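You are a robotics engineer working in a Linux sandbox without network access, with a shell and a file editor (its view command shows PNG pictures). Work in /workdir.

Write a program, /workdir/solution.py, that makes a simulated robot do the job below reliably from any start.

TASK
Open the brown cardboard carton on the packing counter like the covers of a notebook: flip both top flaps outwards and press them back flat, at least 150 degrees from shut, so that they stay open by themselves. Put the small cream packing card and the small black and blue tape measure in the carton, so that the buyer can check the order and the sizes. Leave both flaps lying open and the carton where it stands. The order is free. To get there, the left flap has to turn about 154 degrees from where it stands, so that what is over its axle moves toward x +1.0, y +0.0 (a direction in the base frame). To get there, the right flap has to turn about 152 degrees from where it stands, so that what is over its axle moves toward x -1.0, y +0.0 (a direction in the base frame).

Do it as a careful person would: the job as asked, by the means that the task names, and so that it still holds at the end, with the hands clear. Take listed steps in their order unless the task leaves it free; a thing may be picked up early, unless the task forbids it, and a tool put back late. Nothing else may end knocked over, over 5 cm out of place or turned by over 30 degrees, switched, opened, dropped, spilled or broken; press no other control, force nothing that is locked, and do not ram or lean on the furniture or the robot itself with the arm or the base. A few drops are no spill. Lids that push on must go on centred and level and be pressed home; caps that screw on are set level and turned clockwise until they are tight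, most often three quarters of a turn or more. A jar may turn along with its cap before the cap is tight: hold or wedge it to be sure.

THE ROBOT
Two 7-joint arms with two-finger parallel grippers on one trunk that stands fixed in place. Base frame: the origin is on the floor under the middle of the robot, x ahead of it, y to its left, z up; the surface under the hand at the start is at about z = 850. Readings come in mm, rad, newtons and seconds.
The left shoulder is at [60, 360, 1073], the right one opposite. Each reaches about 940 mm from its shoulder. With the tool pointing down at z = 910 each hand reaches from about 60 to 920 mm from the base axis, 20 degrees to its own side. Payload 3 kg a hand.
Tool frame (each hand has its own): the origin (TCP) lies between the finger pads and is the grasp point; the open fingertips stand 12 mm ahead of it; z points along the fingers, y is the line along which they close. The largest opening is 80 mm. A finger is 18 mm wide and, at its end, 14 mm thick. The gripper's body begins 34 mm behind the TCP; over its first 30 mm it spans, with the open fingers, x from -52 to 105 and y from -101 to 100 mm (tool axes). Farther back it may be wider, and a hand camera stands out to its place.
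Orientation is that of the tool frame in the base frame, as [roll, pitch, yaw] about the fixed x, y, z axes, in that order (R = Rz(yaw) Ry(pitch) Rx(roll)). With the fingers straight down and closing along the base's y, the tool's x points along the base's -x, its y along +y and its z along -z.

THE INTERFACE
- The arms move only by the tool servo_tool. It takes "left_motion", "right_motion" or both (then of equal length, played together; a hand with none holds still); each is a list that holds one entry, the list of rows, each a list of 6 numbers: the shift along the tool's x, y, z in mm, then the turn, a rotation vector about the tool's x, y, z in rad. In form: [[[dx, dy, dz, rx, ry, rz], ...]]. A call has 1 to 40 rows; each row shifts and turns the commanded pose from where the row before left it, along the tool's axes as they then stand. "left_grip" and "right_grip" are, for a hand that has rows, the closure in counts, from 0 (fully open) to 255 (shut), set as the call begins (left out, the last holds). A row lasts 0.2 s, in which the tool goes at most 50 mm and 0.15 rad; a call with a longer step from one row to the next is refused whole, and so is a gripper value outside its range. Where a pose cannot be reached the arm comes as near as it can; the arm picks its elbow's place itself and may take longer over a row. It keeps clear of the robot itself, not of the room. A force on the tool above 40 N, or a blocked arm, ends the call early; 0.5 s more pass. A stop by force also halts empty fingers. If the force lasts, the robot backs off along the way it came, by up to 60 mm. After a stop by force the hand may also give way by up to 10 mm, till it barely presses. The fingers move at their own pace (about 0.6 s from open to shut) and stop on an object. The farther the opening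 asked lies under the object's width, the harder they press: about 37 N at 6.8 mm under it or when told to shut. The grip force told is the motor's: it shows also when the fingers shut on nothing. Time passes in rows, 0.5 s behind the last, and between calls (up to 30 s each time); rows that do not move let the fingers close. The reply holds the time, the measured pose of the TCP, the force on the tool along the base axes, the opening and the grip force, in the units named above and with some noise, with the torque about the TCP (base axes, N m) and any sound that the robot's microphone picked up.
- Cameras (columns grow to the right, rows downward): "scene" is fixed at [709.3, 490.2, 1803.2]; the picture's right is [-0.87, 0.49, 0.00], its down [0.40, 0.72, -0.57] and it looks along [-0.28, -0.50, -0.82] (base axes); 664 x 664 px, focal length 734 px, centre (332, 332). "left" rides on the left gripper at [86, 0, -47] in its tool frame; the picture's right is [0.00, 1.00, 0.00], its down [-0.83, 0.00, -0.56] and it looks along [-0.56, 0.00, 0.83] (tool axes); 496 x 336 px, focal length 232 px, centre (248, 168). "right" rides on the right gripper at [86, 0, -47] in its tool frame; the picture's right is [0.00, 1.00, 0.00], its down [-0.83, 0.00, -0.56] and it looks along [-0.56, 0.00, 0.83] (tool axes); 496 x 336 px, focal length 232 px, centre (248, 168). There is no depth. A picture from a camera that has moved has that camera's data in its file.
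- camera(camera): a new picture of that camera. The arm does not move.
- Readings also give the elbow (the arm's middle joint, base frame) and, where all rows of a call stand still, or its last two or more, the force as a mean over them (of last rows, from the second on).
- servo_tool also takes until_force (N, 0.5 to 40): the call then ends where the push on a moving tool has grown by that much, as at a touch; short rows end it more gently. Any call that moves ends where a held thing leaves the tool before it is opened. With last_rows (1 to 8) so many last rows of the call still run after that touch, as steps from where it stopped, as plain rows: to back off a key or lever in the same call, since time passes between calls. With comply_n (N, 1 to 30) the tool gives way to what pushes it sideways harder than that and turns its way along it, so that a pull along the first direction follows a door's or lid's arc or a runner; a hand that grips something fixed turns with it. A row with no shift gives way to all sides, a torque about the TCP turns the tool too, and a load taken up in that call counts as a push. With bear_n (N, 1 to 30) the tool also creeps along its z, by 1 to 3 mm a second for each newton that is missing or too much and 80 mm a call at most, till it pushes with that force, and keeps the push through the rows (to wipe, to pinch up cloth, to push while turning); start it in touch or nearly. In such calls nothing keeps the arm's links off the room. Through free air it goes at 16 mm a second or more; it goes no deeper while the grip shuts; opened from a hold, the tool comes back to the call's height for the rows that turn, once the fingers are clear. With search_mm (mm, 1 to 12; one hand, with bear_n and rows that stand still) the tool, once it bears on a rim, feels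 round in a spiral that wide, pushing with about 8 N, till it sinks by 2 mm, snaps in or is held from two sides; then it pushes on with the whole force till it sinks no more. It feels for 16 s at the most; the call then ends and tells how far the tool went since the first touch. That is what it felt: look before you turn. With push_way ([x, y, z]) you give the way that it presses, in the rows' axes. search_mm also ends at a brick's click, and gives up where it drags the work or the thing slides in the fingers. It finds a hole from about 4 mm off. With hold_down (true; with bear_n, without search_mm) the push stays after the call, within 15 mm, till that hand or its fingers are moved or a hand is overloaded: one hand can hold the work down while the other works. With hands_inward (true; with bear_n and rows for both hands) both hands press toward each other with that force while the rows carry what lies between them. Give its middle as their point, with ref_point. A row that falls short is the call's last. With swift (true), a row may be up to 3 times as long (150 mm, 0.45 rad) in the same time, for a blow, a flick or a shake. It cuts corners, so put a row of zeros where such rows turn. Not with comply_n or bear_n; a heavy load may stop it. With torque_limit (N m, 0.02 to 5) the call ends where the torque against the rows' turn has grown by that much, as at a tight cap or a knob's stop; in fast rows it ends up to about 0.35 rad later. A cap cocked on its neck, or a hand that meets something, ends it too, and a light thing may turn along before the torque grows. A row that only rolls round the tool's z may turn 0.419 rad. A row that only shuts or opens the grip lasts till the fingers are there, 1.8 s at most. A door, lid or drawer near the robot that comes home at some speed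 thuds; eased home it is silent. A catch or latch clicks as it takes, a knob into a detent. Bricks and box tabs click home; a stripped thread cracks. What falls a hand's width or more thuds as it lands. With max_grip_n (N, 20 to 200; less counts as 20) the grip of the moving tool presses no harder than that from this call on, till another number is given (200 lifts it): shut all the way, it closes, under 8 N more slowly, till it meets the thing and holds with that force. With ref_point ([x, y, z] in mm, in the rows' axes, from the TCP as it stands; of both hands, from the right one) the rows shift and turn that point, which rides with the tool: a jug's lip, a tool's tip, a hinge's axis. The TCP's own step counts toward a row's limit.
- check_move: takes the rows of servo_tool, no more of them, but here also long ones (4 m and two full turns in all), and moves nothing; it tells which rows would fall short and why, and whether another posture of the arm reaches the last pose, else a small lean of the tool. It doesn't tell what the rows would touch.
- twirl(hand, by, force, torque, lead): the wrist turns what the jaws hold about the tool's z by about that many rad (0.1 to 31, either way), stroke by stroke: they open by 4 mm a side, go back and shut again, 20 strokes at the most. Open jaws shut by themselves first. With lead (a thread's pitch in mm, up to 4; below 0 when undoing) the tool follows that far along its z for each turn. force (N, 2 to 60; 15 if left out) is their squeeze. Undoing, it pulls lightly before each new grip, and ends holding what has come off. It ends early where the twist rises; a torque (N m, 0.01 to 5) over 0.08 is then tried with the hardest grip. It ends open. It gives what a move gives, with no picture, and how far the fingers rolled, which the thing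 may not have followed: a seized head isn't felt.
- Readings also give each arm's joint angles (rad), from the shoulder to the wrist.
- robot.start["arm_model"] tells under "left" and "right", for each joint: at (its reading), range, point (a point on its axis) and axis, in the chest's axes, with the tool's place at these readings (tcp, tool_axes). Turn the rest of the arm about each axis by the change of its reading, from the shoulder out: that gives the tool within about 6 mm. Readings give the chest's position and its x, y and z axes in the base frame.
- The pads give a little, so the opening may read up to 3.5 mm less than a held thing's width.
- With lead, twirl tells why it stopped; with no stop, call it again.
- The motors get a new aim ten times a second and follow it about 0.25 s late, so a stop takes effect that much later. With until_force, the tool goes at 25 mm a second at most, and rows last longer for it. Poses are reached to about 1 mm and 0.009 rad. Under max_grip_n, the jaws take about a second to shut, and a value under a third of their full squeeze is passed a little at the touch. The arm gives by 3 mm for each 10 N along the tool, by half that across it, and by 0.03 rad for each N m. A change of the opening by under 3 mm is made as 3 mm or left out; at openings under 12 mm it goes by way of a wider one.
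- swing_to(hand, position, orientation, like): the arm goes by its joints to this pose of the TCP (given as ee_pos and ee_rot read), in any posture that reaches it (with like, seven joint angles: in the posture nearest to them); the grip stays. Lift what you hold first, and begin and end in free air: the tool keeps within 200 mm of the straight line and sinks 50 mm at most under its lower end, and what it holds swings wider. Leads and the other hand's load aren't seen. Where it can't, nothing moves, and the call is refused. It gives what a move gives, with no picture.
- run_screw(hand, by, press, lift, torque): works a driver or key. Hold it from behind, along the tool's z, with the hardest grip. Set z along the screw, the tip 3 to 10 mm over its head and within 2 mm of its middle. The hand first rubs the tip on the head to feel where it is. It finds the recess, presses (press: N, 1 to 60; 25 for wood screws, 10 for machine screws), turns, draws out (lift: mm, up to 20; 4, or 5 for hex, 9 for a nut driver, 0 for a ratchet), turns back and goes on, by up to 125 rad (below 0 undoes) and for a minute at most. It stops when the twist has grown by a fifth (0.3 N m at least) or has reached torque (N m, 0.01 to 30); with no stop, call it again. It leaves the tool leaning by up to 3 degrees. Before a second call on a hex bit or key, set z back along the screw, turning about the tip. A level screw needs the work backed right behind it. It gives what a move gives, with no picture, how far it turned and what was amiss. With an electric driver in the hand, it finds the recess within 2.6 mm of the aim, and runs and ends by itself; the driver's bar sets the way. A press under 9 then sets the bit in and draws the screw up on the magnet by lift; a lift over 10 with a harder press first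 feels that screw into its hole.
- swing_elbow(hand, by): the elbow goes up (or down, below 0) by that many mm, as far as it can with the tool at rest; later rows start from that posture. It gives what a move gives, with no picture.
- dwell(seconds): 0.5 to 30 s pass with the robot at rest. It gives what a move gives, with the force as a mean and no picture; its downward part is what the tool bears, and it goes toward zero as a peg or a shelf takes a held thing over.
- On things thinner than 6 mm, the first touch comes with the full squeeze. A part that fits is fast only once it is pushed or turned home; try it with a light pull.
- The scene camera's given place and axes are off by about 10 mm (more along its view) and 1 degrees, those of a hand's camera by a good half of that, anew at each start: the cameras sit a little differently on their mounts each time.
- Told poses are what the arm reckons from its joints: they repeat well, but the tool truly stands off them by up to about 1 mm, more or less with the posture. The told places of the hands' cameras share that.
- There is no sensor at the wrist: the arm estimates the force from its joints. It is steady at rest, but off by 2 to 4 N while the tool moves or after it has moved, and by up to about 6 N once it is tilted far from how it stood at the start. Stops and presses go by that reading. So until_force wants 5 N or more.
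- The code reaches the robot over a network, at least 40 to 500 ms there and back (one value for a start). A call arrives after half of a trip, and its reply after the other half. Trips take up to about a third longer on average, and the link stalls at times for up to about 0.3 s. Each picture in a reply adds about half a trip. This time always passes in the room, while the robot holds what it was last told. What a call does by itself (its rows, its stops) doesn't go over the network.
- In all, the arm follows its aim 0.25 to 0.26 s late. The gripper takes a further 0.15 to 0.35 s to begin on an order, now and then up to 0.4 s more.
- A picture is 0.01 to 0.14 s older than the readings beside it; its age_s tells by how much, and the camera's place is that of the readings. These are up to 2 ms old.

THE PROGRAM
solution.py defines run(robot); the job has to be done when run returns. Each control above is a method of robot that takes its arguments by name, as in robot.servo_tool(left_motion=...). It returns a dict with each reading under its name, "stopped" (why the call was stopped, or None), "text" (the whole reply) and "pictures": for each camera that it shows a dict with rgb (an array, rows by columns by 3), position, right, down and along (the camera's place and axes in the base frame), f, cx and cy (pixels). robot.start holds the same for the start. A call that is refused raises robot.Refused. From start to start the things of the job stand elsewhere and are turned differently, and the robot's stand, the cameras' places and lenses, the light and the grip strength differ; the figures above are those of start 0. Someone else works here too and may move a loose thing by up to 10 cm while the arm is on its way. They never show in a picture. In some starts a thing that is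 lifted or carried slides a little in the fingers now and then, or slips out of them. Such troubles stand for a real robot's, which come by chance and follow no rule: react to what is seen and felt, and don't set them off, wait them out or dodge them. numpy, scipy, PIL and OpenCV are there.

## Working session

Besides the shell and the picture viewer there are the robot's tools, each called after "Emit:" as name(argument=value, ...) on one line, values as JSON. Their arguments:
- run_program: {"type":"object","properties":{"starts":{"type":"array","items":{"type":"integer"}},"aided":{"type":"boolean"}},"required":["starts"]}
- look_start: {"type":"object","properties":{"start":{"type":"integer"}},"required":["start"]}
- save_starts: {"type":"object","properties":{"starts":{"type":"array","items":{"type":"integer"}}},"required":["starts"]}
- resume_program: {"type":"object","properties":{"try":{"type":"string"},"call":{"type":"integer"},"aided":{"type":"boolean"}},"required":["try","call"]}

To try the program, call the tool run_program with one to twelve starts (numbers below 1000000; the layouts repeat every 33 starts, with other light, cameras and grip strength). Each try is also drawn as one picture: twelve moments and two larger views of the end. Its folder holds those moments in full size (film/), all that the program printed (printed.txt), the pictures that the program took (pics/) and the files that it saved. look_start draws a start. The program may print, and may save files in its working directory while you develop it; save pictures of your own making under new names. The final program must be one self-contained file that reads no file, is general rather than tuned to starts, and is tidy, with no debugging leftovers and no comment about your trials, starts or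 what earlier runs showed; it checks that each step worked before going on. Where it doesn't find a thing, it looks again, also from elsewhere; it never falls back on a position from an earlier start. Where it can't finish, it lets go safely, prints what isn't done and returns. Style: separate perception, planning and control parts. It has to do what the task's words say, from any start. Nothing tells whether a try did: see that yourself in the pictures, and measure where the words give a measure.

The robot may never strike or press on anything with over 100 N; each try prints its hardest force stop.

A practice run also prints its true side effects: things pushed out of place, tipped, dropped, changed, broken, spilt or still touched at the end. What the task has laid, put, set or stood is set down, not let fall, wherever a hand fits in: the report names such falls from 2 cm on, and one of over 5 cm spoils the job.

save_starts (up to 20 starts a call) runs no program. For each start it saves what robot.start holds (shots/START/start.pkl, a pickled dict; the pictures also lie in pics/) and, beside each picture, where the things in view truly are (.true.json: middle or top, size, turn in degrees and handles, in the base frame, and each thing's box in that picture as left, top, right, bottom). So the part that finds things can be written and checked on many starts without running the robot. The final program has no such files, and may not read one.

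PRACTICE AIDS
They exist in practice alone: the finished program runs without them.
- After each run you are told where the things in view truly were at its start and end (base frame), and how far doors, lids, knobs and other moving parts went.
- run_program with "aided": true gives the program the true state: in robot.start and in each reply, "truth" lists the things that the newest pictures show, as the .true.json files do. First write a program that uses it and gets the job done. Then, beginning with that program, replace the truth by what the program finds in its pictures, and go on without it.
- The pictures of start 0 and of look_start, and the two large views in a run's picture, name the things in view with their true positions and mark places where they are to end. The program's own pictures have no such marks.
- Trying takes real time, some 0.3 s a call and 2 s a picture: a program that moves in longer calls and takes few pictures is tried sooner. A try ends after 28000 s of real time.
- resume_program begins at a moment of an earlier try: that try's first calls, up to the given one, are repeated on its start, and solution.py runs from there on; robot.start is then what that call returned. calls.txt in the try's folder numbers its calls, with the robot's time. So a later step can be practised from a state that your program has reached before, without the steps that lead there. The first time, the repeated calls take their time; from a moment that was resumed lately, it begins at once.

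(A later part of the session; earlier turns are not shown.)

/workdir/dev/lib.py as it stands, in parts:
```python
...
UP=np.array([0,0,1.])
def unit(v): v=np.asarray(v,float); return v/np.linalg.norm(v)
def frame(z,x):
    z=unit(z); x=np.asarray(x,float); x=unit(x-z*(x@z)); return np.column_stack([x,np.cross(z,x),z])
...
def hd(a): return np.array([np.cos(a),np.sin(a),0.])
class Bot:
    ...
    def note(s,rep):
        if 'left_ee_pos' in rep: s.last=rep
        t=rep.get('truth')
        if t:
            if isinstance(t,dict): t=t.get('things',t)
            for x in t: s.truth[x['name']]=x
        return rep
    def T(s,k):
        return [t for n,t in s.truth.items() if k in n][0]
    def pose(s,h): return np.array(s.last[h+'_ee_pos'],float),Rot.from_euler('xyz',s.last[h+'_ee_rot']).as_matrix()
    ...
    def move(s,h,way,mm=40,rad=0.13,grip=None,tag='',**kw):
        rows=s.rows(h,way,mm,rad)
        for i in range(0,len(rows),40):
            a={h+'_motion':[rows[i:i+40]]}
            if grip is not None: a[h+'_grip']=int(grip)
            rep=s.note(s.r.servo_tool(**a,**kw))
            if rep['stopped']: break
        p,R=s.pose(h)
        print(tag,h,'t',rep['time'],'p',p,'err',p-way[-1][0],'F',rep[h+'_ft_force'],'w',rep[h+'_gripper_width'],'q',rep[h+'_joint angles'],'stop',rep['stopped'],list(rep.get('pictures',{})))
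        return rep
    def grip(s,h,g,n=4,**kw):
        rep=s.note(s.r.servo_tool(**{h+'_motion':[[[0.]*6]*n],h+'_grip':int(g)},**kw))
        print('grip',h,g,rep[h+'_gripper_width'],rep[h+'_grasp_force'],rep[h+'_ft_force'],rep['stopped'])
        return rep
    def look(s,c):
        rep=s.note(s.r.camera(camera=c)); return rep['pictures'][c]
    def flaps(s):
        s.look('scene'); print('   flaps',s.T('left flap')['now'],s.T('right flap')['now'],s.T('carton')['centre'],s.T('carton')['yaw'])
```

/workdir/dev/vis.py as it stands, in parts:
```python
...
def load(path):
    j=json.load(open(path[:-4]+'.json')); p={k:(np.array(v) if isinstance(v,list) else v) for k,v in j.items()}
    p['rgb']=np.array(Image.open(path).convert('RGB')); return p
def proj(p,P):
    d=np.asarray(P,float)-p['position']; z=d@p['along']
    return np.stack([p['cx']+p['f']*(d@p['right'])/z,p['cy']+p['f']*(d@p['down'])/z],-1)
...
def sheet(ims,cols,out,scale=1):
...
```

Emit:
run_program(starts=[0], aided=true)

```text
start 0: the program ran to its end; ended at 69 s after 291 calls; force stops 0; side effects: none; picture: runs/009_start0/film.png
truly, at the start (base frame, mm): left flap middle [582.0, 100.0, 952.0], turned to 10.8 degrees (shut 0.0, open 170.0); right flap middle [458.0, 100.0, 954.0], turned to 12.9 degrees (shut 0.0, open 170.0); packing card middle [410.0, -320.0, 850.0], turned -90.0 degrees; unsealed red-marked Brivenn t-shirt carton middle [520.0, 100.0, 895.0], turned -180.0 degrees; tape measure middle [413.0, 384.0, 883.0], turned -16.0 degrees; rubber stamp middle [580.0, -230.0, 889.0], turned -90.0 degrees; lid middle [800.0, 200.0, 1060.0], turned -90.0 degrees; bagged t-shirt middle [518.0, 98.0, 917.0]; ink pad middle [760.0, -220.0, 858.0], turned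 -90.0 degrees
truly, at the end (base frame, mm): left flap middle [582.0, 100.0, 952.0], turned to 10.8 degrees (shut 0.0, open 170.0); right flap middle [458.0, 100.0, 954.0], turned to 12.9 degrees (shut 0.0, open 170.0); packing card middle [410.0, -320.0, 850.0], turned -90.0 degrees; unsealed red-marked Brivenn t-shirt carton middle [520.0, 100.0, 895.0], turned -180.0 degrees; tape measure middle [413.0, 384.0, 883.0], turned -16.0 degrees; bagged t-shirt middle [518.0, 98.0, 917.0]; bagged t-shirt middle [519.0, 101.0, 892.0]; bagged t-shirt middle [520.0, 103.0, 867.0]; lid middle [800.0, 200.0, 1060.0], turned -90.0 degrees; shop scale middle [600.0, -800.0, 1060.0], turned -90.0 degrees
truly, parts that move: left flap turns from 0 (shut) to 170 (open) degrees: 10.8 at the start, 10.8 to 10.8 on the way, 10.8 at the end; right flap turns from 0 (shut) to 170 (open) degrees: 12.9 at the start, 12.9 to 12.9 on the way, 12.9 at the end
ulder); short by 169.0 mm and 0.0 rad; another posture of the arm reaches the last pose)
   -350    .    .    .    .    .    .
   -300    .    .    .    .    .    .
   -250  -50    .    .    .    .    .
   -200  -50  -35    .    .    .    .
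right 346
   -550    .    .    .   15   35   50
   -500    .    .    .    .   35   50
   -450    .    .    .    .    .   50
   -400    .    .    .    .    .   50
   -350    .    .    .    .    .    .
   -300  -50    .    .    .    .    .
   -250  -50    .    .    .    .    .
   -200  -50  -35    .    .    .    .
right 396
   -550  -50    .    .   15   35   50
   -500    .    .    .   15   35   50
   -450  -50    .    .    .   35   50
   -400    .    .    .    .    .   50
   -350  -50    .    .    .   35   50
   -300  -50    .    .    .    .    .
   -250  -50  -35    .    .    .   50
   -200  -50  -35  -15    .    .    .
 right t 45.0 p [ 449.4 -620.  1300. ] err [-0.6  0.   0. ] F [0.7, 0.5, 0.7] w 79.9 q [-0.047, -0.278, -0.445, 1.749, -0.115, 1.646, -0.49] stop None []
 left t 48.7 p [ 450.6  101.1 1260.2] err [0.6 1.1 0.2] F [0.1, 0.4, -0.3] w 79.9 q [0.098, -0.305, 0.405, 1.885, 0.119, 1.538, 0.482] stop None []
left 246
   -550    .    .    .
   -500    .    .    .
   -450    .    .    .
   -400    .    .    .
   -350    .    .    .
   -300    .    .    .
   -250    .    .    .
   -200    .    .    .
left 296
   -550    .    .    .
   -500    .    .    .
   -450    .    .    .
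   -400    .    .    .
       -50 left hand would fall short: row 3, 4, 5, 6, 7 (row 3: joint 6, 7 at its end (1 is at the shoulder); short by 59.0 mm and 0.017 rad; another posture of the arm reaches the last pose)
       -35 left hand would fall short: row 3, 4, 5, 6, 7 (row 3: the arm would meet the other arm; short by 219.0 mm and 0.0 rad; another posture of the arm reaches the last pose)
       -15 left hand would fall short: row 2, 3, 4, 5, 6, 7 (row 2: the arm would meet the other arm; short by 35.0 mm and 0.122 rad; another posture of the arm reaches the last pose)
   -350    .    .    .
   -300    .    .    .
   -250    .    .    .
   -200    .    .    .
left 346
   -550    .    .    .
   -500    .    .    .
   -450    .    .    .
   -400    .    .    .
   -350    .    .    .
   -300    .  -35    .
   -250    .    .    .
   -200    .    .    .
left 396
   -550    .    .    .
   -500    .    .    .
   -450    .    .    .
   -400  -50    .    .
   -350    .  -35    .
   -300    .  -35    .
   -250    .  -35    .
   -200    .    .    .
```

```bash
cd /workdir; head -34 runs/009_start0/printed.txt | cut -c1-260; python3 - <<'E'
import pickle,numpy as np
s=pickle.load(open('shots/0/start.pkl','rb'))
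m=s['arm_model']['right']
for k,v in m.items(): print(k,np.round(v,3).tolist())
E
```

```text
 left t 1.7 p [ 399.7  520.4 1260. ] err [-0.3  0.4  0. ] F [0.0, -0.6, 0.2] w 79.9 q [-0.119, -0.576, -0.229, 2.128, -0.12, 1.578, -0.312] stop None []
right 246
   -550    .    .    .    .   35   50
   -500    .    .    .    .   35   50
   -450    .    .    .    .    .   50
   -400    .    .    .    .    .    .
   -350    .    .    .    .    .    .
   -300    .    .    .    .    .    .
   -250  -50    .    .    .    .    .
   -200  -50  -35    .    .    .    .
right 296
   -550    .    .    .    .   35   50
   -500    .    .    .    .   35   50
   -450    .    .    .    .    .   50
   -400    .    .    .    .    .    .
       -50 right hand would fall short: row 3, 4, 5, 6, 7 (row 3: joint 4 at its end (1 is at the shoulder); short by 146.0 mm and 0.0 rad; another posture of the arm reaches the last pose)
       -35 right hand would fall short: row 3, 4, 5, 6, 7 (row 3: joint 4 at its end (1 is at the shoulder); short by 206.0 mm and 0.0 rad; another posture of the arm reaches the last pose)
       -15 right hand would fall short: row 3, 4, 5, 6, 7 (row 3: joint 4 at its end (1 is at the shoulder); short by 233.0 mm and 0.017 rad; no clear posture reaches the last pose from here; it does with the tool turned by [-0.14, -0.175, -0.122] rad about th
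       15 right hand would fall short: row 2, 3, 4, 5, 6, 7 (row 2: joint 4 at its end (1 is at the shoulder); short by 4.0 mm and 0.017 rad; no clear posture reaches the last pose from here; it does with the tool turned by [-0.052, 0.244, 0.035] rad about the
       35 right hand would fall short: row 3, 4, 5, 6, 7 (row 3: joint 4 at its end (1 is at the shoulder); short by 216.0 mm and 0.0 rad; another posture of the arm reaches the last pose)
       50 right hand would fall short: row 3, 4, 5, 6, 7 (row 3: joint 4 at its end (1 is at the shoulder); short by 169.0 mm and 0.0 rad; another posture of the arm reaches the last pose)
   -350    .    .    .    .    .    .
   -300    .    .    .    .    .    .
   -250  -50    .    .    .    .    .
   -200  -50  -35    .    .    .    .
right 346
   -550    .    .    .   15   35   50
   -500    .    .    .    .   35   50
   -450    .    .    .    .    .   50
   -400    .    .    .    .    .   50
   -350    .    .    .    .    .    .
   -300  -50    .    .    .    .    .
   -250  -50    .    .    .    .    .
   -200  -50  -35    .    .    .    .
at [0.251, -0.161, 0.093, 1.809, 0.014, 1.493, 0.339]
range [[-2.862, 2.862], [-1.728, 1.728], [-2.862, 2.862], [0.105, 3.037], [-2.862, 2.862], [-0.576, 3.124], [-3.648, 2.077]]
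point [[60.0, -360.0, 0.0], [60.0, -360.0, 0.0], [11.0, -372.6, 311.9], [87.6, -345.0, 325.1], [454.0, -213.6, 377.4], [454.0, -213.6, 377.4], [536.9, -184.2, 270.4]]
axis [[0.0, 0.0, 1.0], [-0.248, 0.969, 0.0], [-0.155, -0.04, 0.987], [-0.336, 0.942, -0.015], [0.94, 0.334, -0.078], [-0.335, 0.942, -0.001], [-0.0, -0.001, -1.0]]Traceback (most recent call last):
  File "<stdin>", line 4, in <module>
    return _wrapfunc(a, 'round', decimals=decimals, out=out)
    return _wrapit(obj, method, *args, **kwds)
    result = getattr(arr, method)(*args, **kwds)
numpy._core._exceptions._UFuncOutputCastingError: Cannot cast ufunc 'multiply' output from dtype('float64') to dtype('bool') with casting rule 'same_kind'
```

```bash
cd /workdir; cat > dev/e8.py <<'E'
def rot(ax,a): return Rot.from_rotvec(np.array(ax,float)*a).as_matrix()
def open_flap(b,h,name,other):
    c=np.array(b.T('carton')['centre'])
    f=b.T(name); H=np.array(f['pivot']); u=unit((H-c)*[1,1,0]); a0=np.radians(f['now'])
    def at(du,z,t):   # leading corner
        t=np.radians(t); R=frame(u*np.sin(t)-UP*np.cos(t),u); return (H+u*du+UP*z-R[:,2]*12-R[:,0]*9,R)
    ze=114*np.sin(a0)-1.5; ue=-114*np.cos(a0)
    zin=max(ze-7,-3.5); T=30
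    hook=ue+(ze-zin)*np.tan(np.radians(T))+2
    b.move(h,[at(ue-9,130,T),at(ue-9,45,T)],tag='above')
    b.move(h,[at(ue-9,zin,T)],mm=8,tag='down')
    b.move(h,[at(hook,zin,T)],mm=4,tag='under'); b.flaps()
    way=[]
    r0=np.hypot(hook,zin); s0=np.degrees(np.arctan2(zin,-hook))
    for a in np.r_[s0+np.array([3,6,10,15,20,26]),np.linspace(s0+34,160,12)]:
        r=np.interp(a-s0,[0,10,25,45,90,160],[r0,r0-0.5,r0-4,r0-12,90,85]); t=np.interp(a,[0,25,90,160],[T,40,30,20])
        way.append(at(-r*np.cos(np.radians(a)),r*np.sin(np.radians(a)),t))
    b.move(h,way[:6],mm=16,tag='arc'); b.flaps()
    b.move(h,way[6:],mm=20,tag='arc')
    b.move(h,[at(88,23,20)],mm=3,tag='press')
    b.move(h,[at(88,150,20)],mm=30,tag='up')
    b.flaps()
def card(b):
    b.look('scene'); t=b.T('packing card'); print('      card',t['centre'],t['yaw'],t.get('tilt')); return np.array(t['centre']),np.radians(t['yaw'])
def drag(b,k,goal):
    h='right'; D=frame(hd(np.pi)*0.5-UP*0.866,hd(np.pi)); off=-D[:,2]*12+D[:,0]*9
    c=k+[26,0,0]; c[2]=851
    b.move(h,[(c+off+[0,0,70],D),(c+off+[0,0,4],D)],grip=255)
    rep=b.note(b.r.servo_tool(right_motion=[[[0.]*6]*6],bear_n=7,push_way=list(D.T@-UP))); print('   bear',b.pose(h)[0]-off,rep['right_ft_force'],rep['stopped'])
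    p,R=b.pose(h)
    b.move(h,[(p+(goal-k)*[1,1,0],R)],mm=8,bear_n=7,push_way=list(D.T@-UP),tag='slide')
    p,R=b.pose(h)
    b.move(h,[(p+[0,0,10],R),(p+[30,0,100],R)])
def cardpose(n,az,t):
    az,t=np.radians([az,t]); e=np.cross(UP,n)
    R0=frame(n*np.cos(az)+e*np.sin(az),n*np.cos(az+np.sign(az)*np.pi/2)+e*np.sin(az+np.sign(az)*np.pi/2)); W=rot(e,t)
    return W@R0,W@n,W@UP
def run(robot):
    b=Bot(robot)
    c=np.array(b.T('carton')['centre']); b.look('left'); b.look('right')
    b.move('left',[([400,520,1260],None)])
    h='right'
    b.grip(h,255)
    open_flap(b,h,'right flap','left flap')
    b.move(h,[(c*[1,1,0]+[0,0,1120],frame(-UP,hd(a))) for a in np.radians([180,240,300,360])])
    open_flap(b,h,'left flap','right flap')
    b.move(h,[(c*[1,1,0]+[0,0,1120],frame(-UP,hd(a))) for a in np.radians([360,300,240,180])])
    k,_=card(b); edge=k[0]-114; goal=np.array([edge+8,-265,850])
    b.move(h,[(k+[0,0,250],frame(-UP,hd(np.pi)))])
    for i in range(3):
        drag(b,k,goal); k,yaw=card(b)
        if np.linalg.norm((k-goal)[:2])<5: break
    az=-50; g=5; n=hd(yaw+np.pi/2); e=np.cross(UP,n); E0=k-38*n+15*e; E0[2]=850.5
    R,d,m=cardpose(n,az,35); p=E0+40*m+g*d
    b.move(h,[(p+[120,0,230],R)],grip=0); b.move(h,[(p+[-26,0,50],R)],tag='pre')
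    b.move(h,[(p+[-26,0,-8],R),(p+[0,0,-8],R)],mm=8,tag='under'); b.look(h); card(b)
    b.move(h,[(p+[0,0,14],R)],mm=4,tag='lift'); b.look(h); card(b)
    b.grip(h,255); b.look(h); card(b)
    b.move(h,[(p+[0,0,30],R),(p+[80,0,40],R),(p+[120,0,200],R)],mm=20); b.look(h); card(b)
    print('rel',b.pose(h)[1].T@(card(b)[0]-b.pose(h)[0]),R.T@(d*(38-g)-15*e))
    n=hd(np.radians(80)); e=np.cross(UP,n); R,d,m=cardpose(n,az,78)
    F=c*[1,1,0]+[0,-30,932]+38*n+15*e; p=F-(76-g)*d
    b.move(h,[(p+[0,0,120],R)],tag='over'); b.move(h,[(p+[0,0,20],R)]); b.move(h,[(p,R)],mm=4,tag='down'); card(b); b.look(h)
    b.grip(h,0); card(b); b.look(h)
    low=p-54*m+14.6*d
    q=F-n*66; q[2]=933
    b.move(h,[(p+q-low,R)],mm=4,tag='lower'); card(b); b.look(h)
    b.move(h,[(p+q-low-25*n,R)],mm=5,tag='out'); card(b)
    b.move(h,[(p+q-low-25*n+[0,0,150],R)]); card(b)
    b.move(h,[([450,-350,1260],frame(-UP,hd(np.pi)))])
    h='left'; t=b.T('tape measure'); T=np.array(t['centre']); y=np.radians(t['yaw']); y=(y-np.pi/2)%np.pi+np.pi/2
    R=frame(-UP,hd(y)); T[2]=902
    b.move(h,[(T+[0,0,200],R)]); b.look(h); b.move(h,[(T+[0,0,70],R)]); b.look(h); b.move(h,[(T,R)],mm=15); b.look(h)
    b.grip(h,255); b.move(h,[(T+[0,0,130],R)],mm=20); b.look(h)
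    P=c*[1,1,0]+[0,90,929+52]
    b.move(h,[(P+[0,0,50],R),(P+[0,0,6],R)]); b.move(h,[(P+[0,0,-8],R)],mm=2,until_force=6,tag='touch'); b.look(h)
    b.grip(h,0); b.move(h,[(P+[0,0,200],R)]); b.look(h); b.look('scene')
E
cat dev/lib.py dev/e8.py > solution.py
```

```text
(no output)
```

Emit:
run_program(starts=[0], aided=true)

```text
start 0: the program ran to its end; ended at 129 s after 85 calls; force stops 2, the hardest at 40 N; side effects: packing card was let fall 4 cm into its place; picture: runs/010_start0/film.png
truly, at the start (base frame, mm): left flap middle [582.0, 100.0, 952.0], turned to 10.8 degrees (shut 0.0, open 170.0); right flap middle [458.0, 100.0, 954.0], turned to 12.9 degrees (shut 0.0, open 170.0); packing card middle [410.0, -320.0, 850.0], turned -90.0 degrees; unsealed red-marked Brivenn t-shirt carton middle [520.0, 100.0, 895.0], turned -180.0 degrees; tape measure middle [413.0, 384.0, 883.0], turned -16.0 degrees; rubber stamp middle [580.0, -230.0, 889.0], turned -90.0 degrees; lid middle [800.0, 200.0, 1060.0], turned -90.0 degrees; bagged t-shirt middle [518.0, 98.0, 917.0]; ink pad middle [760.0, -220.0, 858.0], turned -90.0 degrees
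truly, at the end (base frame, mm): left flap middle [704.0, 129.0, 951.0], turned to 169.7 degrees (shut 0.0, open 170.0); right flap middle [354.0, 157.0, 951.0], turned to 170.0 degrees (shut 0.0, open 170.0); packing card middle [518.0, 114.0, 930.0], turned 31.0 degrees; unsealed red-marked Brivenn t-shirt carton middle [529.0, 143.0, 895.0], turned 175.0 degrees; tape measure middle [413.0, 384.0, 883.0], turned -16.0 degrees; bagged t-shirt middle [525.0, 142.0, 917.0]; bagged t-shirt middle [526.0, 144.0, 892.0]; lid middle [800.0, 200.0, 1060.0], turned -90.0 degrees; bagged t-shirt middle [527.0, 147.0, 867.0]; water bottle middle [800.0, 200.0, 956.0], turned -90.0 degrees; rubber stamp middle [580.0, -230.0, 889.0], turned -90.0 degrees; tumbler middle [800.0, 320.0, 896.0], turned -90.0 degrees; calculator middle [420.0, -520.0, 860.0], turned -98.0 degrees; cash box key middle [656.0, -459.0, 886.0], turned to 0.0 degrees (shut 0.0, open 90.0)
truly, parts that move: left flap turns from 0 (shut) to 170 (open) degrees: 10.8 at the start, 2 to 169.7 on the way, 169.7 at the end; right flap turns from 0 (shut) to 170 (open) degrees: 12.9 at the start, 12.9 to 170 on the way, 170 at the end; cash box key turns from 0 (shut) to 90 (open) degrees: 0 at the start, 0 to 0 on the way, 0 at the end; cash box lid turns from 0 (shut) to 105 (open) degrees: -0 at the start, -0 to -0 on the way, -0 at the end; top packing counter drawer slides from 0 (shut) to 488 (open) mm: 0 at the start, 0 to 0 on the way, 0 at the end
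, 0.766, -1.194] stop None []
 right t 90.4 p [ 508.    96.4 1021.4] err [-1.3  0.9 -0. ] F [-0.5, 1.6, -1.3] w 0.0 q [0.476, 0.209, 0.433, 2.1, -1.395, 0.731, -0.925] stop None []
down right t 92.3 p [ 511.5   94.1 1003.3] err [ 2.2 -1.4  1.9] F [1.7, 1.4, 5.0] w 0.0 q [0.483, 0.244, 0.422, 2.096, -1.447, 0.74, -0.883] stop None []
      card [529.0, 100.0, 966.0] -11.0 78
grip right 0 79.9 0.0 [-0.3, 1.7, -0.8] None
      card [518.0, 113.0, 930.0] 31.0 0
lower right t 100.0 p [505.7  95.5 955.4] err [-3.3  1.4 -3.1] F [-1.2, 0.9, -2.4] w 79.9 q [0.51, 0.33, 0.405, 2.098, -1.557, 0.756, -0.761] stop None []
      card [518.0, 113.0, 930.0] 31.0 0
out right t 102.5 p [505.6  69.3 957.6] err [ 0.9 -0.1 -0.9] F [-1.0, 1.6, -1.7] w 79.9 q [0.48, 0.271, 0.391, 2.169, -1.585, 0.705, -0.733] stop None []
      card [518.0, 113.0, 930.0] 31.0 0
 right t 104.3 p [ 504.5   69.7 1108.6] err [-0.2  0.3  0.1] F [-0.2, 1.6, -3.3] w 79.9 q [0.443, 0.0, 0.424, 2.149, -1.164, 0.698, -1.169] stop None []
      card [518.0, 113.0, 930.0] 31.0 0
 right t 110.0 p [ 450.4 -349.3 1261.3] err [0.4 0.7 1.3] F [-1.2, -0.3, -1.6] w 79.9 q [0.054, -0.515, -0.017, 2.094, -0.016, 1.553, 0.038] stop None []
 left t 111.9 p [ 412.1  383.8 1101.9] err [-0.9 -0.2 -0.1] F [0.1, 1.4, 0.1] w 79.9 q [0.028, -0.642, -0.082, 2.594, -0.054, 1.187, -0.293] stop None []
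 left t 113.7 p [413.1 384.6 971.9] err [ 0.1  0.6 -0.1] F [-0.1, 1.1, 1.0] w 79.9 q [0.028, -0.449, -0.105, 2.806, -0.063, 0.789, -0.305] stop None []
 left t 115.2 p [413.7 383.7 960.7] err [ 0.7 -0.3 58.7] F [-1.0, 1.6, 2.6] w 79.9 q [0.03, -0.419, -0.108, 2.817, -0.059, 0.749, -0.309] stop stopped in row 3 (left hand): the force on the tool passed its limit at 40 N (the readings are from after the stop); the commanded pose is now the measured one []
grip left 255 0.0 26.3 [0.1, 1.1, 0.4] None
 left t 119.3 p [ 413.   383.8 1031.5] err [ 0.  -0.2 -0.5] F [0.3, -0.2, 0.3] w 0.0 q [0.024, -0.565, -0.089, 2.726, -0.063, 0.979, -0.293] stop None []
 left t 121.9 p [520.  189.3 986.7] err [ 0.  -0.7 -0.3] F [0.3, 0.5, 0.1] w 0.0 q [0.192, -0.058, 0.164, 2.37, 0.009, 0.829, 0.073] stop None []
touch left t 124.0 p [520.2 191.1 972.8] err [ 0.2  1.1 -0.2] F [0.3, 0.5, 0.6] w 0.0 q [0.188, -0.035, 0.161, 2.386, 0.016, 0.792, 0.063] stop None []
grip left 0 79.7 0.1 [0.4, 0.2, 0.4] None
 left t 128.6 p [ 519.   189.9 1181. ] err [-1.  -0.1  0. ] F [0.6, -0.2, -0.1] w 79.7 q [0.188, -0.234, 0.148, 2.042, 0.04, 1.326, 0.045] stop None []
```

```bash
cd /workdir; head -58 runs/010_start0/printed.txt | sed 's/ q \[[^]]*\]//' | cut -c1-230; ls runs/010_start0/pics | grep png | tr '\n' ' '
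```

```text
 left t 2.3 p [ 399.4  519.8 1259.8] err [-0.6 -0.2 -0.2] F [0.2, 0.1, -0.1] w 79.9 stop None []
grip right 255 0.0 27.6 [-0.7, 0.6, -1.3] None
above right t 7.5 p [534.7 100.1 992.4] err [-0.2  0.1  0.5] F [-0.2, -2.1, 0.0] w 0.0 stop None []
down right t 9.0 p [535.   99.6 962.7] err [ 0.1 -0.4 -1.1] F [-0.2, -1.2, -0.5] w 0.0 stop None []
under right t 10.5 p [520.5 100.4 965.2] err [0.6 0.4 1.4] F [0.7, -1.0, -1.0] w 0.0 stop None []
   flaps 2.2 14.9 [519.0, 100.0, 895.0] 180.0
arc right t 12.7 p [ 498.9   99.7 1002.1] err [-0.  -0.3 -1.5] F [-0.5, -0.6, -0.9] w 0.0 stop None []
   flaps 2.1 37.4 [519.0, 100.0, 895.0] 180.0
arc right t 16.2 p [333.1 100.2 979.2] err [0.  0.2 0.7] F [0.0, -0.5, -1.1] w 0.0 stop None []
press right t 17.7 p [325.3  99.9 973.1] err [-0.3 -0.1  0.9] F [-1.0, -1.1, -0.5] w 0.0 stop None []
up right t 19.4 p [ 325.4   99.9 1098.8] err [-0.2 -0.1 -0.4] F [-1.1, -1.4, -1.5] w 0.0 stop None []
   flaps 2.0 167.7 [519.0, 100.0, 895.0] -180.0
 right t 27.0 p [ 520.    99.2 1119.6] err [ 0.  -0.8 -0.4] F [-0.4, 0.9, -1.4] w 0.0 stop None []
above right t 29.2 p [499.4 100.1 992. ] err [-0.9  0.1  0.1] F [-0.6, 0.3, -1.0] w 0.0 stop None []
down right t 31.4 p [500.3 100.3 943.6] err [0.  0.3 0.2] F [-0.5, 0.2, 0.7] w 0.0 stop None []
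under right t 32.9 p [513.7 100.1 943.8] err [-1.   0.1  0.4] F [-2.9, 1.4, -1.4] w 0.0 stop None []
   flaps 2.6 168.4 [520.0, 100.0, 895.0] 180.0
arc right t 35.1 p [528.2  99.7 986.9] err [ 0.8 -0.3 -0.2] F [-0.7, 1.2, -0.8] w 0.0 stop None []
   flaps 26.3 169.7 [522.0, 100.0, 895.0] 180.0
arc right t 38.7 p [704.2 101.6 978.7] err [-0.1  1.6  0.4] F [-0.4, 0.7, -1.0] w 0.0 stop None []
press right t 40.3 p [712.3  99.5 972. ] err [-0.1 -0.5 -0.2] F [-1.0, 0.6, -2.5] w 0.0 stop None []
up right t 42.0 p [ 713.    98.8 1098.9] err [ 0.6 -1.2 -0.3] F [-0.5, 1.0, -2.4] w 0.0 stop None []
   flaps 167.6 170.0 [522.0, 100.0, 895.0] -180.0
 right t 49.4 p [ 519.8  100.6 1119.7] err [-0.2  0.6 -0.3] F [0.5, -0.3, 0.0] w 0.0 stop None []
      card [410.0, -320.0, 850.0] -90.0 0
 right t 52.7 p [ 411.9 -321.5 1100.4] err [ 1.9 -1.5  0.4] F [-0.7, 0.6, -0.6] w 0.0 stop None []
 right t 54.8 p [ 433.4 -319.8  869.2] err [-0.8  0.2 -0.7] F [-1.3, -0.2, -0.5] w 0.0 stop None []
   bear [ 435.7 -319.7  850.7] [-2.6, -2.4, 7.7] None
slide right t 60.4 p [ 327.5 -264.9  865.6] err [-0.4 -0.2  0. ] F [1.2, -1.7, 6.5] w 0.0 stop None []
 right t 62.0 p [ 356.4 -265.   963.4] err [-1.1 -0.1 -2.2] F [0.9, -1.2, -1.1] w 0.0 stop None []
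      card [314.0, -270.0, 850.0] -89.0 0
 right t 63.6 p [ 338.9 -269.9  869.7] err [ 0.7  0.1 -0.2] F [0.0, -1.1, 0.3] w 0.0 stop None []
   bear [ 341.2 -269.8  850.5] [-2.5, -1.7, 6.3] None
slide right t 66.7 p [ 330.7 -265.4  865.7] err [ 1.3 -0.6  0.3] F [1.5, -1.4, 4.7] w 0.0 stop None []
 right t 68.2 p [ 359.4 -265.5  962.8] err [-1.3 -0.1 -2.9] F [-0.3, -1.5, -1.8] w 0.0 stop None []
      card [306.0, -266.0, 850.0] -89.0 0
 right t 71.8 p [ 415.6 -250.7 1110.4] err [0.8 0.5 0. ] F [-1.4, 0.5, -3.3] w 79.9 stop None []
pre right t 73.8 p [ 268.8 -251.5  930. ] err [ 0.  -0.3 -0.4] F [-0.9, 1.2, -2.6] w 79.9 stop None []
under right t 76.9 p [ 295.6 -250.2  872.3] err [ 0.8  1.  -0.1] F [-1.3, 0.5, -1.9] w 79.9 stop None []
      card [306.0, -266.0, 850.0] -89.0 0
lift right t 79.4 p [ 294.  -251.6  893.6] err [-0.8 -0.4 -0.8] F [-1.9, 0.8, -2.7] w 79.9 stop None []
      card [308.0, -266.0, 856.0] -90.0 8
grip right 255 0.0 36.4 [-1.8, 0.6, -2.0] None
      card [325.0, -266.0, 872.0] -91.0 34
 right t 84.7 p [ 358.6 -250.8  918.8] err [ -56.2    0.4 -161.6] F [-1.4, 2.0, -0.5] w 0.0 stop stopped in row 7 (right hand): the force on the tool passed its limit at 40 N (the readings are from after the stop); the commanded p
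      card [389.0, -266.0, 897.0] -91.0 35
      card [389.0, -266.0, 897.0] -91.0 35
rel [-18.6   0.5  35.9] [-15.6   0.   32.7]
over right t 89.0 p [ 509.4   95.4 1121.6] err [ 0.1 -0.1  0.2] F [-0.5, 2.1, -2.7] w 0.0 stop None []
 right t 90.4 p [ 508.    96.4 1021.4] err [-1.3  0.9 -0. ] F [-0.5, 1.6, -1.3] w 0.0 stop None []
down right t 92.3 p [ 511.5   94.1 1003.3] err [ 2.2 -1.4  1.9] F [1.7, 1.4, 5.0] w 0.0 stop None []
      card [529.0, 100.0, 966.0] -11.0 78
grip right 0 79.9 0.0 [-0.3, 1.7, -0.8] None
      card [518.0, 113.0, 930.0] 31.0 0
lower right t 100.0 p [505.7  95.5 955.4] err [-3.3  1.4 -3.1] F [-1.2, 0.9, -2.4] w 79.9 stop None []
      card [518.0, 113.0, 930.0] 31.0 0
out right t 102.5 p [505.6  69.3 957.6] err [ 0.9 -0.1 -0.9] F [-1.0, 1.6, -1.7] w 79.9 stop None []
      card [518.0, 113.0, 930.0] 31.0 0
000_left.png 000_right.png 000_scene.png 001_left.png 002_right.png 009_scene.png 011_scene.png 016_scene.png 023_scene.png 025_scene.png 030_scene.png 033_scene.png 041_scene.png 047_scene.png 052_right.png 053_scene.png 055_right.png 056_scene.png 058_right.png 059_scene.png 061_right.png 062_scene.png 063_scene.png 068_scene.png 069_right.png 071_scene.png 072_right.png 074_scene.png 075_right.png 077_scene.png 079_scene.png 083_left.png 085_left.png 087_left.png 091_left.png 094_left.png 098_left.png 099_scene.png 
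```

View /workdir/runs/010_start0/film.png

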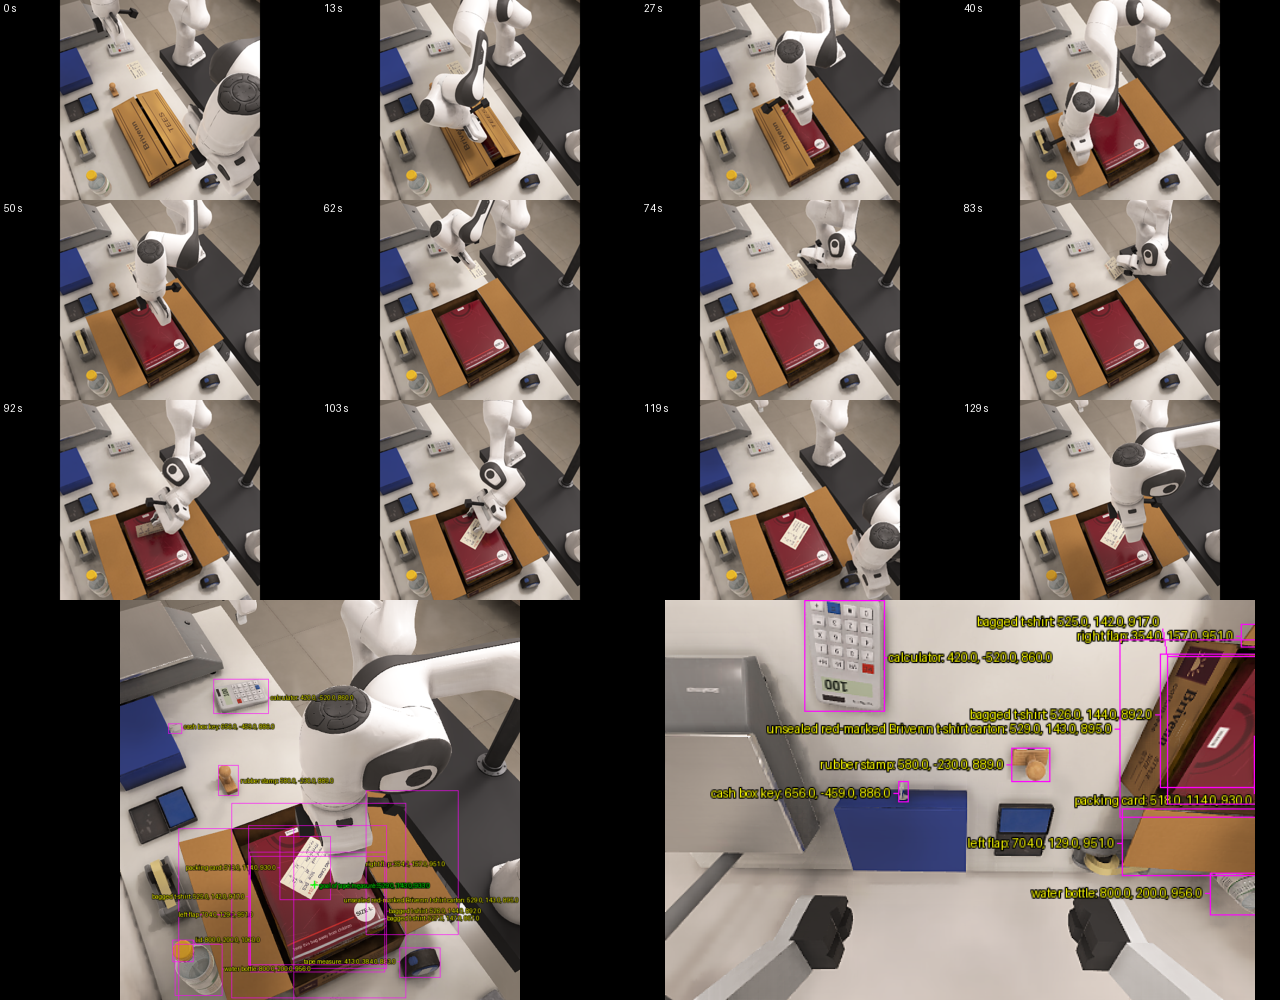

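```bash
cd /workdir/dev; python3 - <<'E'
from vis import *
d='../runs/010_start0/pics/'
a=[d+n+'.png' for n in ('055_right','061_right','069_right','072_right','085_left','087_left')]
sheet(a,3,'a.png',1)
E
```

```text
(no output)
```

View /workdir/dev/a.png

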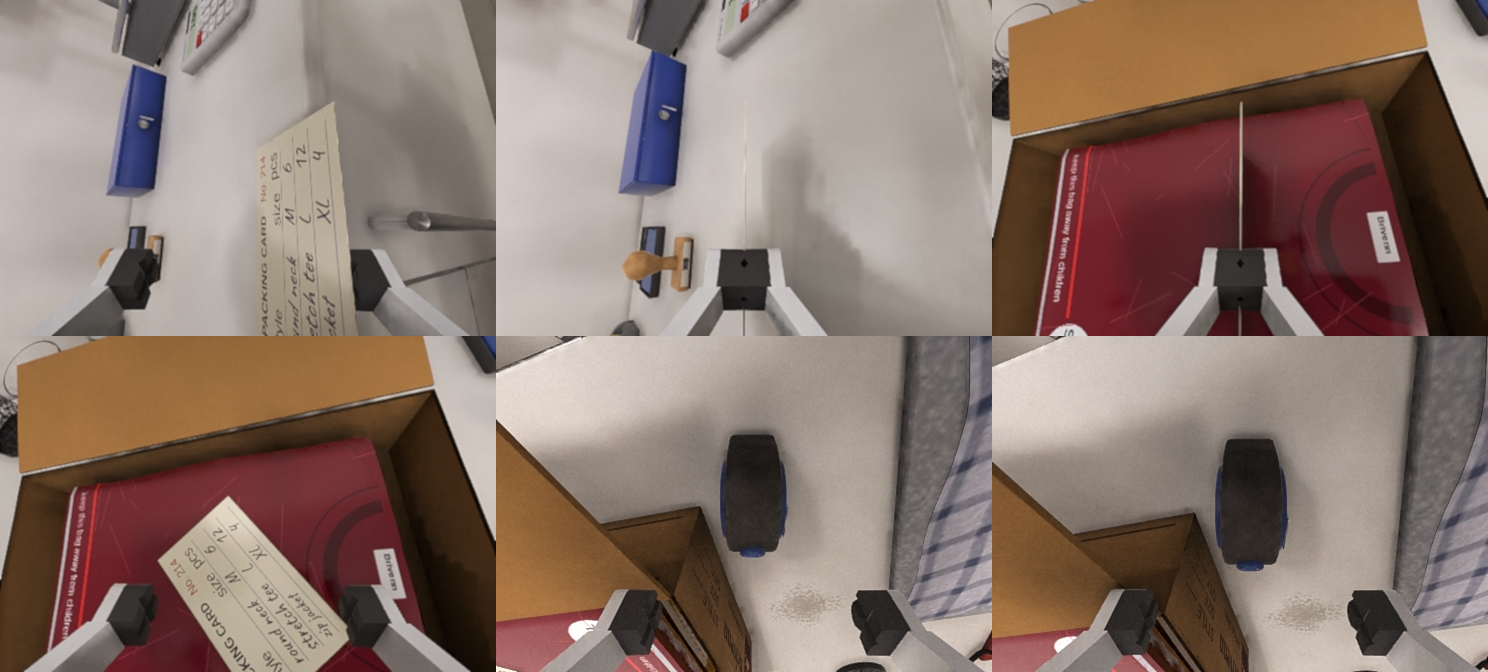

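```bash
cd /workdir; sed -n 58,64p runs/010_start0/calls.txt | cut -c1-150; python3 - <<'E'
s=open('dev/e8.py').read()
s=s[:s.index('def run(robot)')]
s+='''
def run(robot):
    b=Bot(robot); h='right'; b.look('scene'); c=np.array(b.T('carton')['centre'])
    p,R=b.pose(h); az=-50; R0,d,m=cardpose(hd(0),az,35); dt=R0.T@d; et=R0.T@np.array([0,1.,0])
    b.move(h,[(p+[0,0,20],R),(p+[10,0,190],R)],mm=25); k,_=card(b); p,R=b.pose(h); rel=R.T@(k-p); print(rel@dt,rel@et)
    depth=rel@dt+38
    n=hd(np.radians(80)); e=np.cross(UP,n); R,d,m=cardpose(n,az,57)
    F=c*[1,1,0]+[0,0,931]+38*n+15*e; p=F-depth*d
    b.move(h,[(p+[0,0,120],R)],tag='over'); b.move(h,[(p+[0,0,20],R)]); b.move(h,[(p,R)],mm=4,tag='down'); card(b)
    for g in (220,170,110,50,0):
        b.grip(h,g,n=2); card(b)
    b.look(h)
    b.move(h,[(p-25*n,R)],mm=5,tag='out'); card(b)
    b.move(h,[(p-25*n+[0,0,150],R)]); card(b)
    b.move(h,[([450,-350,1260],frame(-UP,hd(np.pi)))])
    h='left'; b.look(h); t=b.T('tape measure'); T=np.array(t['centre']); y=np.radians(t['yaw']); y=(y-np.pi/2)%np.pi+np.pi/2
    R=frame(hd(y)*0.0-UP,hd(y)); T[2]=902
    b.move(h,[(T+[0,0,200],R)]); b.look(h); b.move(h,[(T+[0,0,70],R)]); b.look(h); b.move(h,[(T,R)],mm=15,until_force=10); b.look(h)
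    b.grip(h,255); b.move(h,[(T+[0,0,130],R)],mm=20); b.look(h)
    P=c*[1,1,0]+[0,95,929+52]
    b.move(h,[(P+[0,0,50],R),(P+[0,0,6],R)]); b.move(h,[(P+[0,0,-8],R)],mm=2,until_force=6,tag='touch'); b.look(h)
    b.grip(h,0); b.move(h,[(P+[0,0,200],R)]); b.look(h); b.look('scene')
'''
open('dev/e9.py','w').write(s)
E
sed -i "s/,'q',rep\[h+'_joint angles'\],'stop',rep\['stopped'\],list(rep.get('pictures',{})))/,(rep['stopped'] or '')[:90])/" dev/lib.py; cat dev/lib.py dev/e9.py > solution.py
```

```text
58 92.8 s camera
59 96.2 s servo_tool
60 96.4 s camera
61 96.8 s camera
62 100.0 s servo_tool
63 100.2 s camera
64 100.5 s camera
```

```bash
cd /workdir; sed -n 42,54p runs/010_start0/calls.txt | cut -c1-150
```

```text
42 77.1 s camera
43 77.4 s camera
44 79.4 s servo_tool
45 79.6 s camera
46 79.9 s camera
47 82.1 s servo_tool
48 82.3 s camera
49 82.7 s camera
50 84.7 s servo_tool
51 84.9 s camera
52 85.3 s camera
53 85.6 s camera
54 89.0 s servo_tool
```

Emit:
resume_program(try="010_start0", call=47, aided=true)

```text
start 0: the program ran to its end; ended at 133 s after 40 calls; force stops 0; side effects: none; picture: runs/011_start0/film.png
truly, at the start (base frame, mm): left flap middle [582.0, 100.0, 952.0], turned to 10.8 degrees (shut 0.0, open 170.0); right flap middle [458.0, 100.0, 954.0], turned to 12.9 degrees (shut 0.0, open 170.0); packing card middle [410.0, -320.0, 850.0], turned -90.0 degrees; unsealed red-marked Brivenn t-shirt carton middle [520.0, 100.0, 895.0], turned -180.0 degrees; tape measure middle [413.0, 384.0, 883.0], turned -16.0 degrees; rubber stamp middle [580.0, -230.0, 889.0], turned -90.0 degrees; lid middle [800.0, 200.0, 1060.0], turned -90.0 degrees; bagged t-shirt middle [518.0, 98.0, 917.0]; ink pad middle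 [760.0, -220.0, 858.0], turned -90.0 degrees
truly, at the end (base frame, mm): left flap middle [697.0, 100.0, 953.0], turned to 167.6 degrees (shut 0.0, open 170.0); right flap middle [347.0, 100.0, 951.0], turned to 170.0 degrees (shut 0.0, open 170.0); packing card middle [518.0, 84.0, 930.0], turned -10.0 degrees; unsealed red-marked Brivenn t-shirt carton middle [522.0, 100.0, 895.0], turned -180.0 degrees; tape measure middle [524.0, 195.0, 961.0], turned -16.0 degrees; bagged t-shirt middle [519.0, 98.0, 917.0]; lid middle [800.0, 200.0, 1060.0], turned -90.0 degrees; bagged t-shirt middle [520.0, 101.0, 892.0]; bagged t-shirt middle [521.0, 103.0, 867.0]; water bottle middle [800.0, 200.0, 956.0], turned -90.0 degrees; rubber stamp middle [580.0, -230.0, 889.0], turned -90.0 degrees; tumbler middle [800.0, 320.0, 896.0], turned -90.0 degrees; calculator middle [420.0, -520.0, 860.0], turned -98.0 degrees; cash box key middle [656.0, -459.0, 886.0], turned to 0.0 degrees (shut 0.0, open 90.0)
truly, parts that move: left flap turns from 0 (shut) to 170 (open) degrees: 10.8 at the start, 2 to 167.6 on the way, 167.6 at the end; right flap turns from 0 (shut) to 170 (open) degrees: 12.9 at the start, 12.9 to 170 on the way, 170 at the end; cash box key turns from 0 (shut) to 90 (open) degrees: 0 at the start, 0 to 0 on the way, 0 at the end; cash box lid turns from 0 (shut) to 105 (open) degrees: -0 at the start, -0 to -0 on the way, -0 at the end; top packing counter drawer slides from 0 (shut) to 488 (open) mm: 0 at the start, 0 to 0 on the way, 0 at the end
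 right t 84.8 p [ 304.3 -250.1 1084.1] err [-0.1  1.5  0.2] F [-0.2, 1.4, -3.6] w 0.0 
      card [336.0, -265.0, 1062.0] -90.0 35
38.34735099550195 -15.64574280173002
over right t 88.0 p [ 506.2   98.8 1113.9] err [-0.4 -0.3 -1.1] F [-1.1, 1.9, -3.9] w 0.0 
 right t 89.3 p [ 506.6  100.  1015.6] err [-0.   0.9  0.6] F [-0.7, 4.4, -2.0] w 0.0 
down right t 91.3 p [507.   98.4 994.4] err [ 0.4 -0.7 -0.6] F [-1.3, 0.9, -1.3] w 0.0 
      card [526.0, 117.0, 962.0] -11.0 57
grip right 220 11.0 0.2 [-1.4, 1.0, -1.6] None
      card [522.0, 108.0, 963.0] -9.0 64
grip right 170 26.9 0.1 [-1.5, 1.1, -1.5] None
      card [522.0, 108.0, 963.0] -9.0 63
grip right 110 46.1 0.0 [-1.6, 0.9, -1.6] None
      card [522.0, 108.0, 963.0] -9.0 63
grip right 50 64.1 0.0 [-1.6, 1.0, -1.4] None
      card [522.0, 108.0, 963.0] -9.0 63
grip right 0 79.9 0.1 [-1.6, 1.0, -1.5] None
      card [522.0, 108.0, 963.0] -9.0 63
out right t 103.2 p [502.8  75.  995.3] err [0.5 0.5 0.3] F [-0.7, 1.4, -2.1] w 79.9 
      card [522.0, 108.0, 963.0] -9.0 63
 right t 105.0 p [ 502.    73.5 1145. ] err [-0.3 -1.  -0. ] F [-0.9, 2.2, -3.0] w 79.9 
      card [522.0, 108.0, 963.0] -9.0 63
 right t 110.5 p [ 449.  -349.7 1256.7] err [-1.   0.3 -3.3] F [0.2, 0.1, -1.5] w 79.9 
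 left t 112.7 p [ 412.7  382.6 1101.7] err [-0.3 -1.4 -0.3] F [-0.2, 0.9, 0.4] w 79.9 
 left t 114.6 p [414.  384.4 973. ] err [1.  0.4 1. ] F [0.5, 1.4, 0.4] w 79.9 
 left t 118.5 p [411.9 383.8 901.5] err [-1.1 -0.2 -0.5] F [0.0, -0.4, 0.5] w 79.9 
grip left 255 31.9 36.6 [-0.2, 1.0, 0.0] None
 left t 122.9 p [ 412.7  384.3 1031.5] err [-0.3  0.3 -0.5] F [0.2, 0.7, -3.7] w 31.9 
 left t 125.5 p [521.4 193.7 988.5] err [-0.6 -1.3  1.5] F [0.5, 1.3, -3.4] w 31.9 
touch left t 127.7 p [522.8 194.8 980.4] err [ 0.8 -0.2  7.4] F [1.2, 1.3, -1.3] w 31.9 stopped in row 8 (left hand): the force on the tool changed by as much as was asked; the c
grip left 0 79.7 0.1 [1.0, 0.9, 0.4] None
 left t 132.5 p [ 522.1  195.5 1181.1] err [0.1 0.5 0.1] F [-0.7, 0.8, -0.5] w 79.7
```

```bash
cd /workdir/dev; ls ../runs/011_start0/pics | grep png | tr '\n' ' '; python3 - <<'E'
from vis import *
d='../runs/011_start0/pics/'
fs=sorted(glob.glob(d+'*scene.png'))[-9:-1]
ims=[]
for f in fs:
    p=load(f); u=proj(p,[520,100,960]).astype(int); ims.append(cv2.resize(p['rgb'][u[1]-90:u[1]+70,u[0]-90:u[0]+90],None,fx=2,fy=2,interpolation=cv2.INTER_CUBIC))
r=load(sorted(glob.glob(d+'*right.png'))[-1])['rgb']
ims[-1]=cv2.resize(r,(360,244))
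sheet(ims,4,'a.png',1)
E
```

```text
062_scene.png 064_scene.png 069_scene.png 071_scene.png 073_scene.png 075_scene.png 077_scene.png 079_scene.png 080_right.png 082_scene.png 084_scene.png 086_left.png 089_left.png 091_left.png 093_left.png 097_left.png 101_left.png 104_left.png 105_scene.png 
```

View /workdir/dev/a.png

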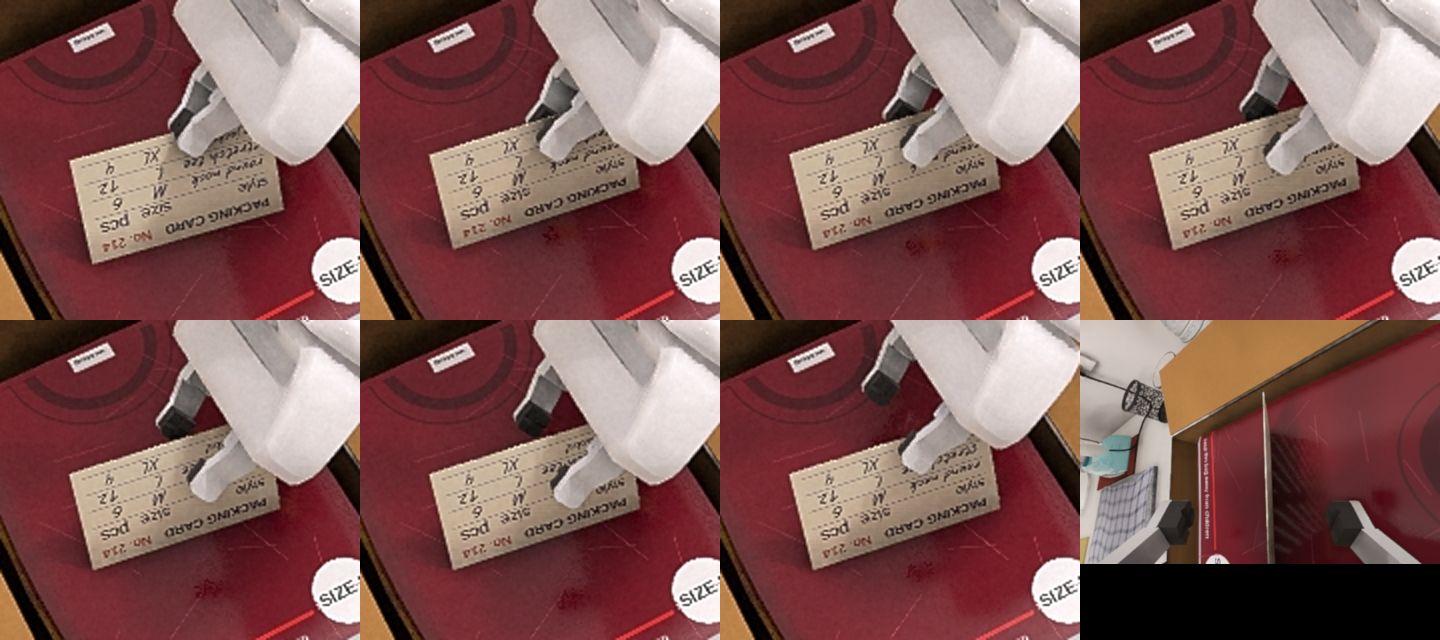

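```bash
cd /workdir/dev; python3 - <<'E'
from vis import *
d='../runs/011_start0/pics/'
for f in sorted(glob.glob(d+'*.true.json')):
    t=json.load(open(f)); t=t.get('things',t) if isinstance(t,dict) else t
    print(f[-22:],[(x['centre'],x.get('tilt')) for x in t if 'packing card' in x['name']])
sheet([d+n+'.png' for n in('086_left','089_left','091_left','093_left','097_left','104_left')],3,'a.png',1)
E
ls ../runs/011_start0/pics | head -5
```

```text
062_scene.json
062_scene.png
064_scene.json
064_scene.png
069_scene.json
```

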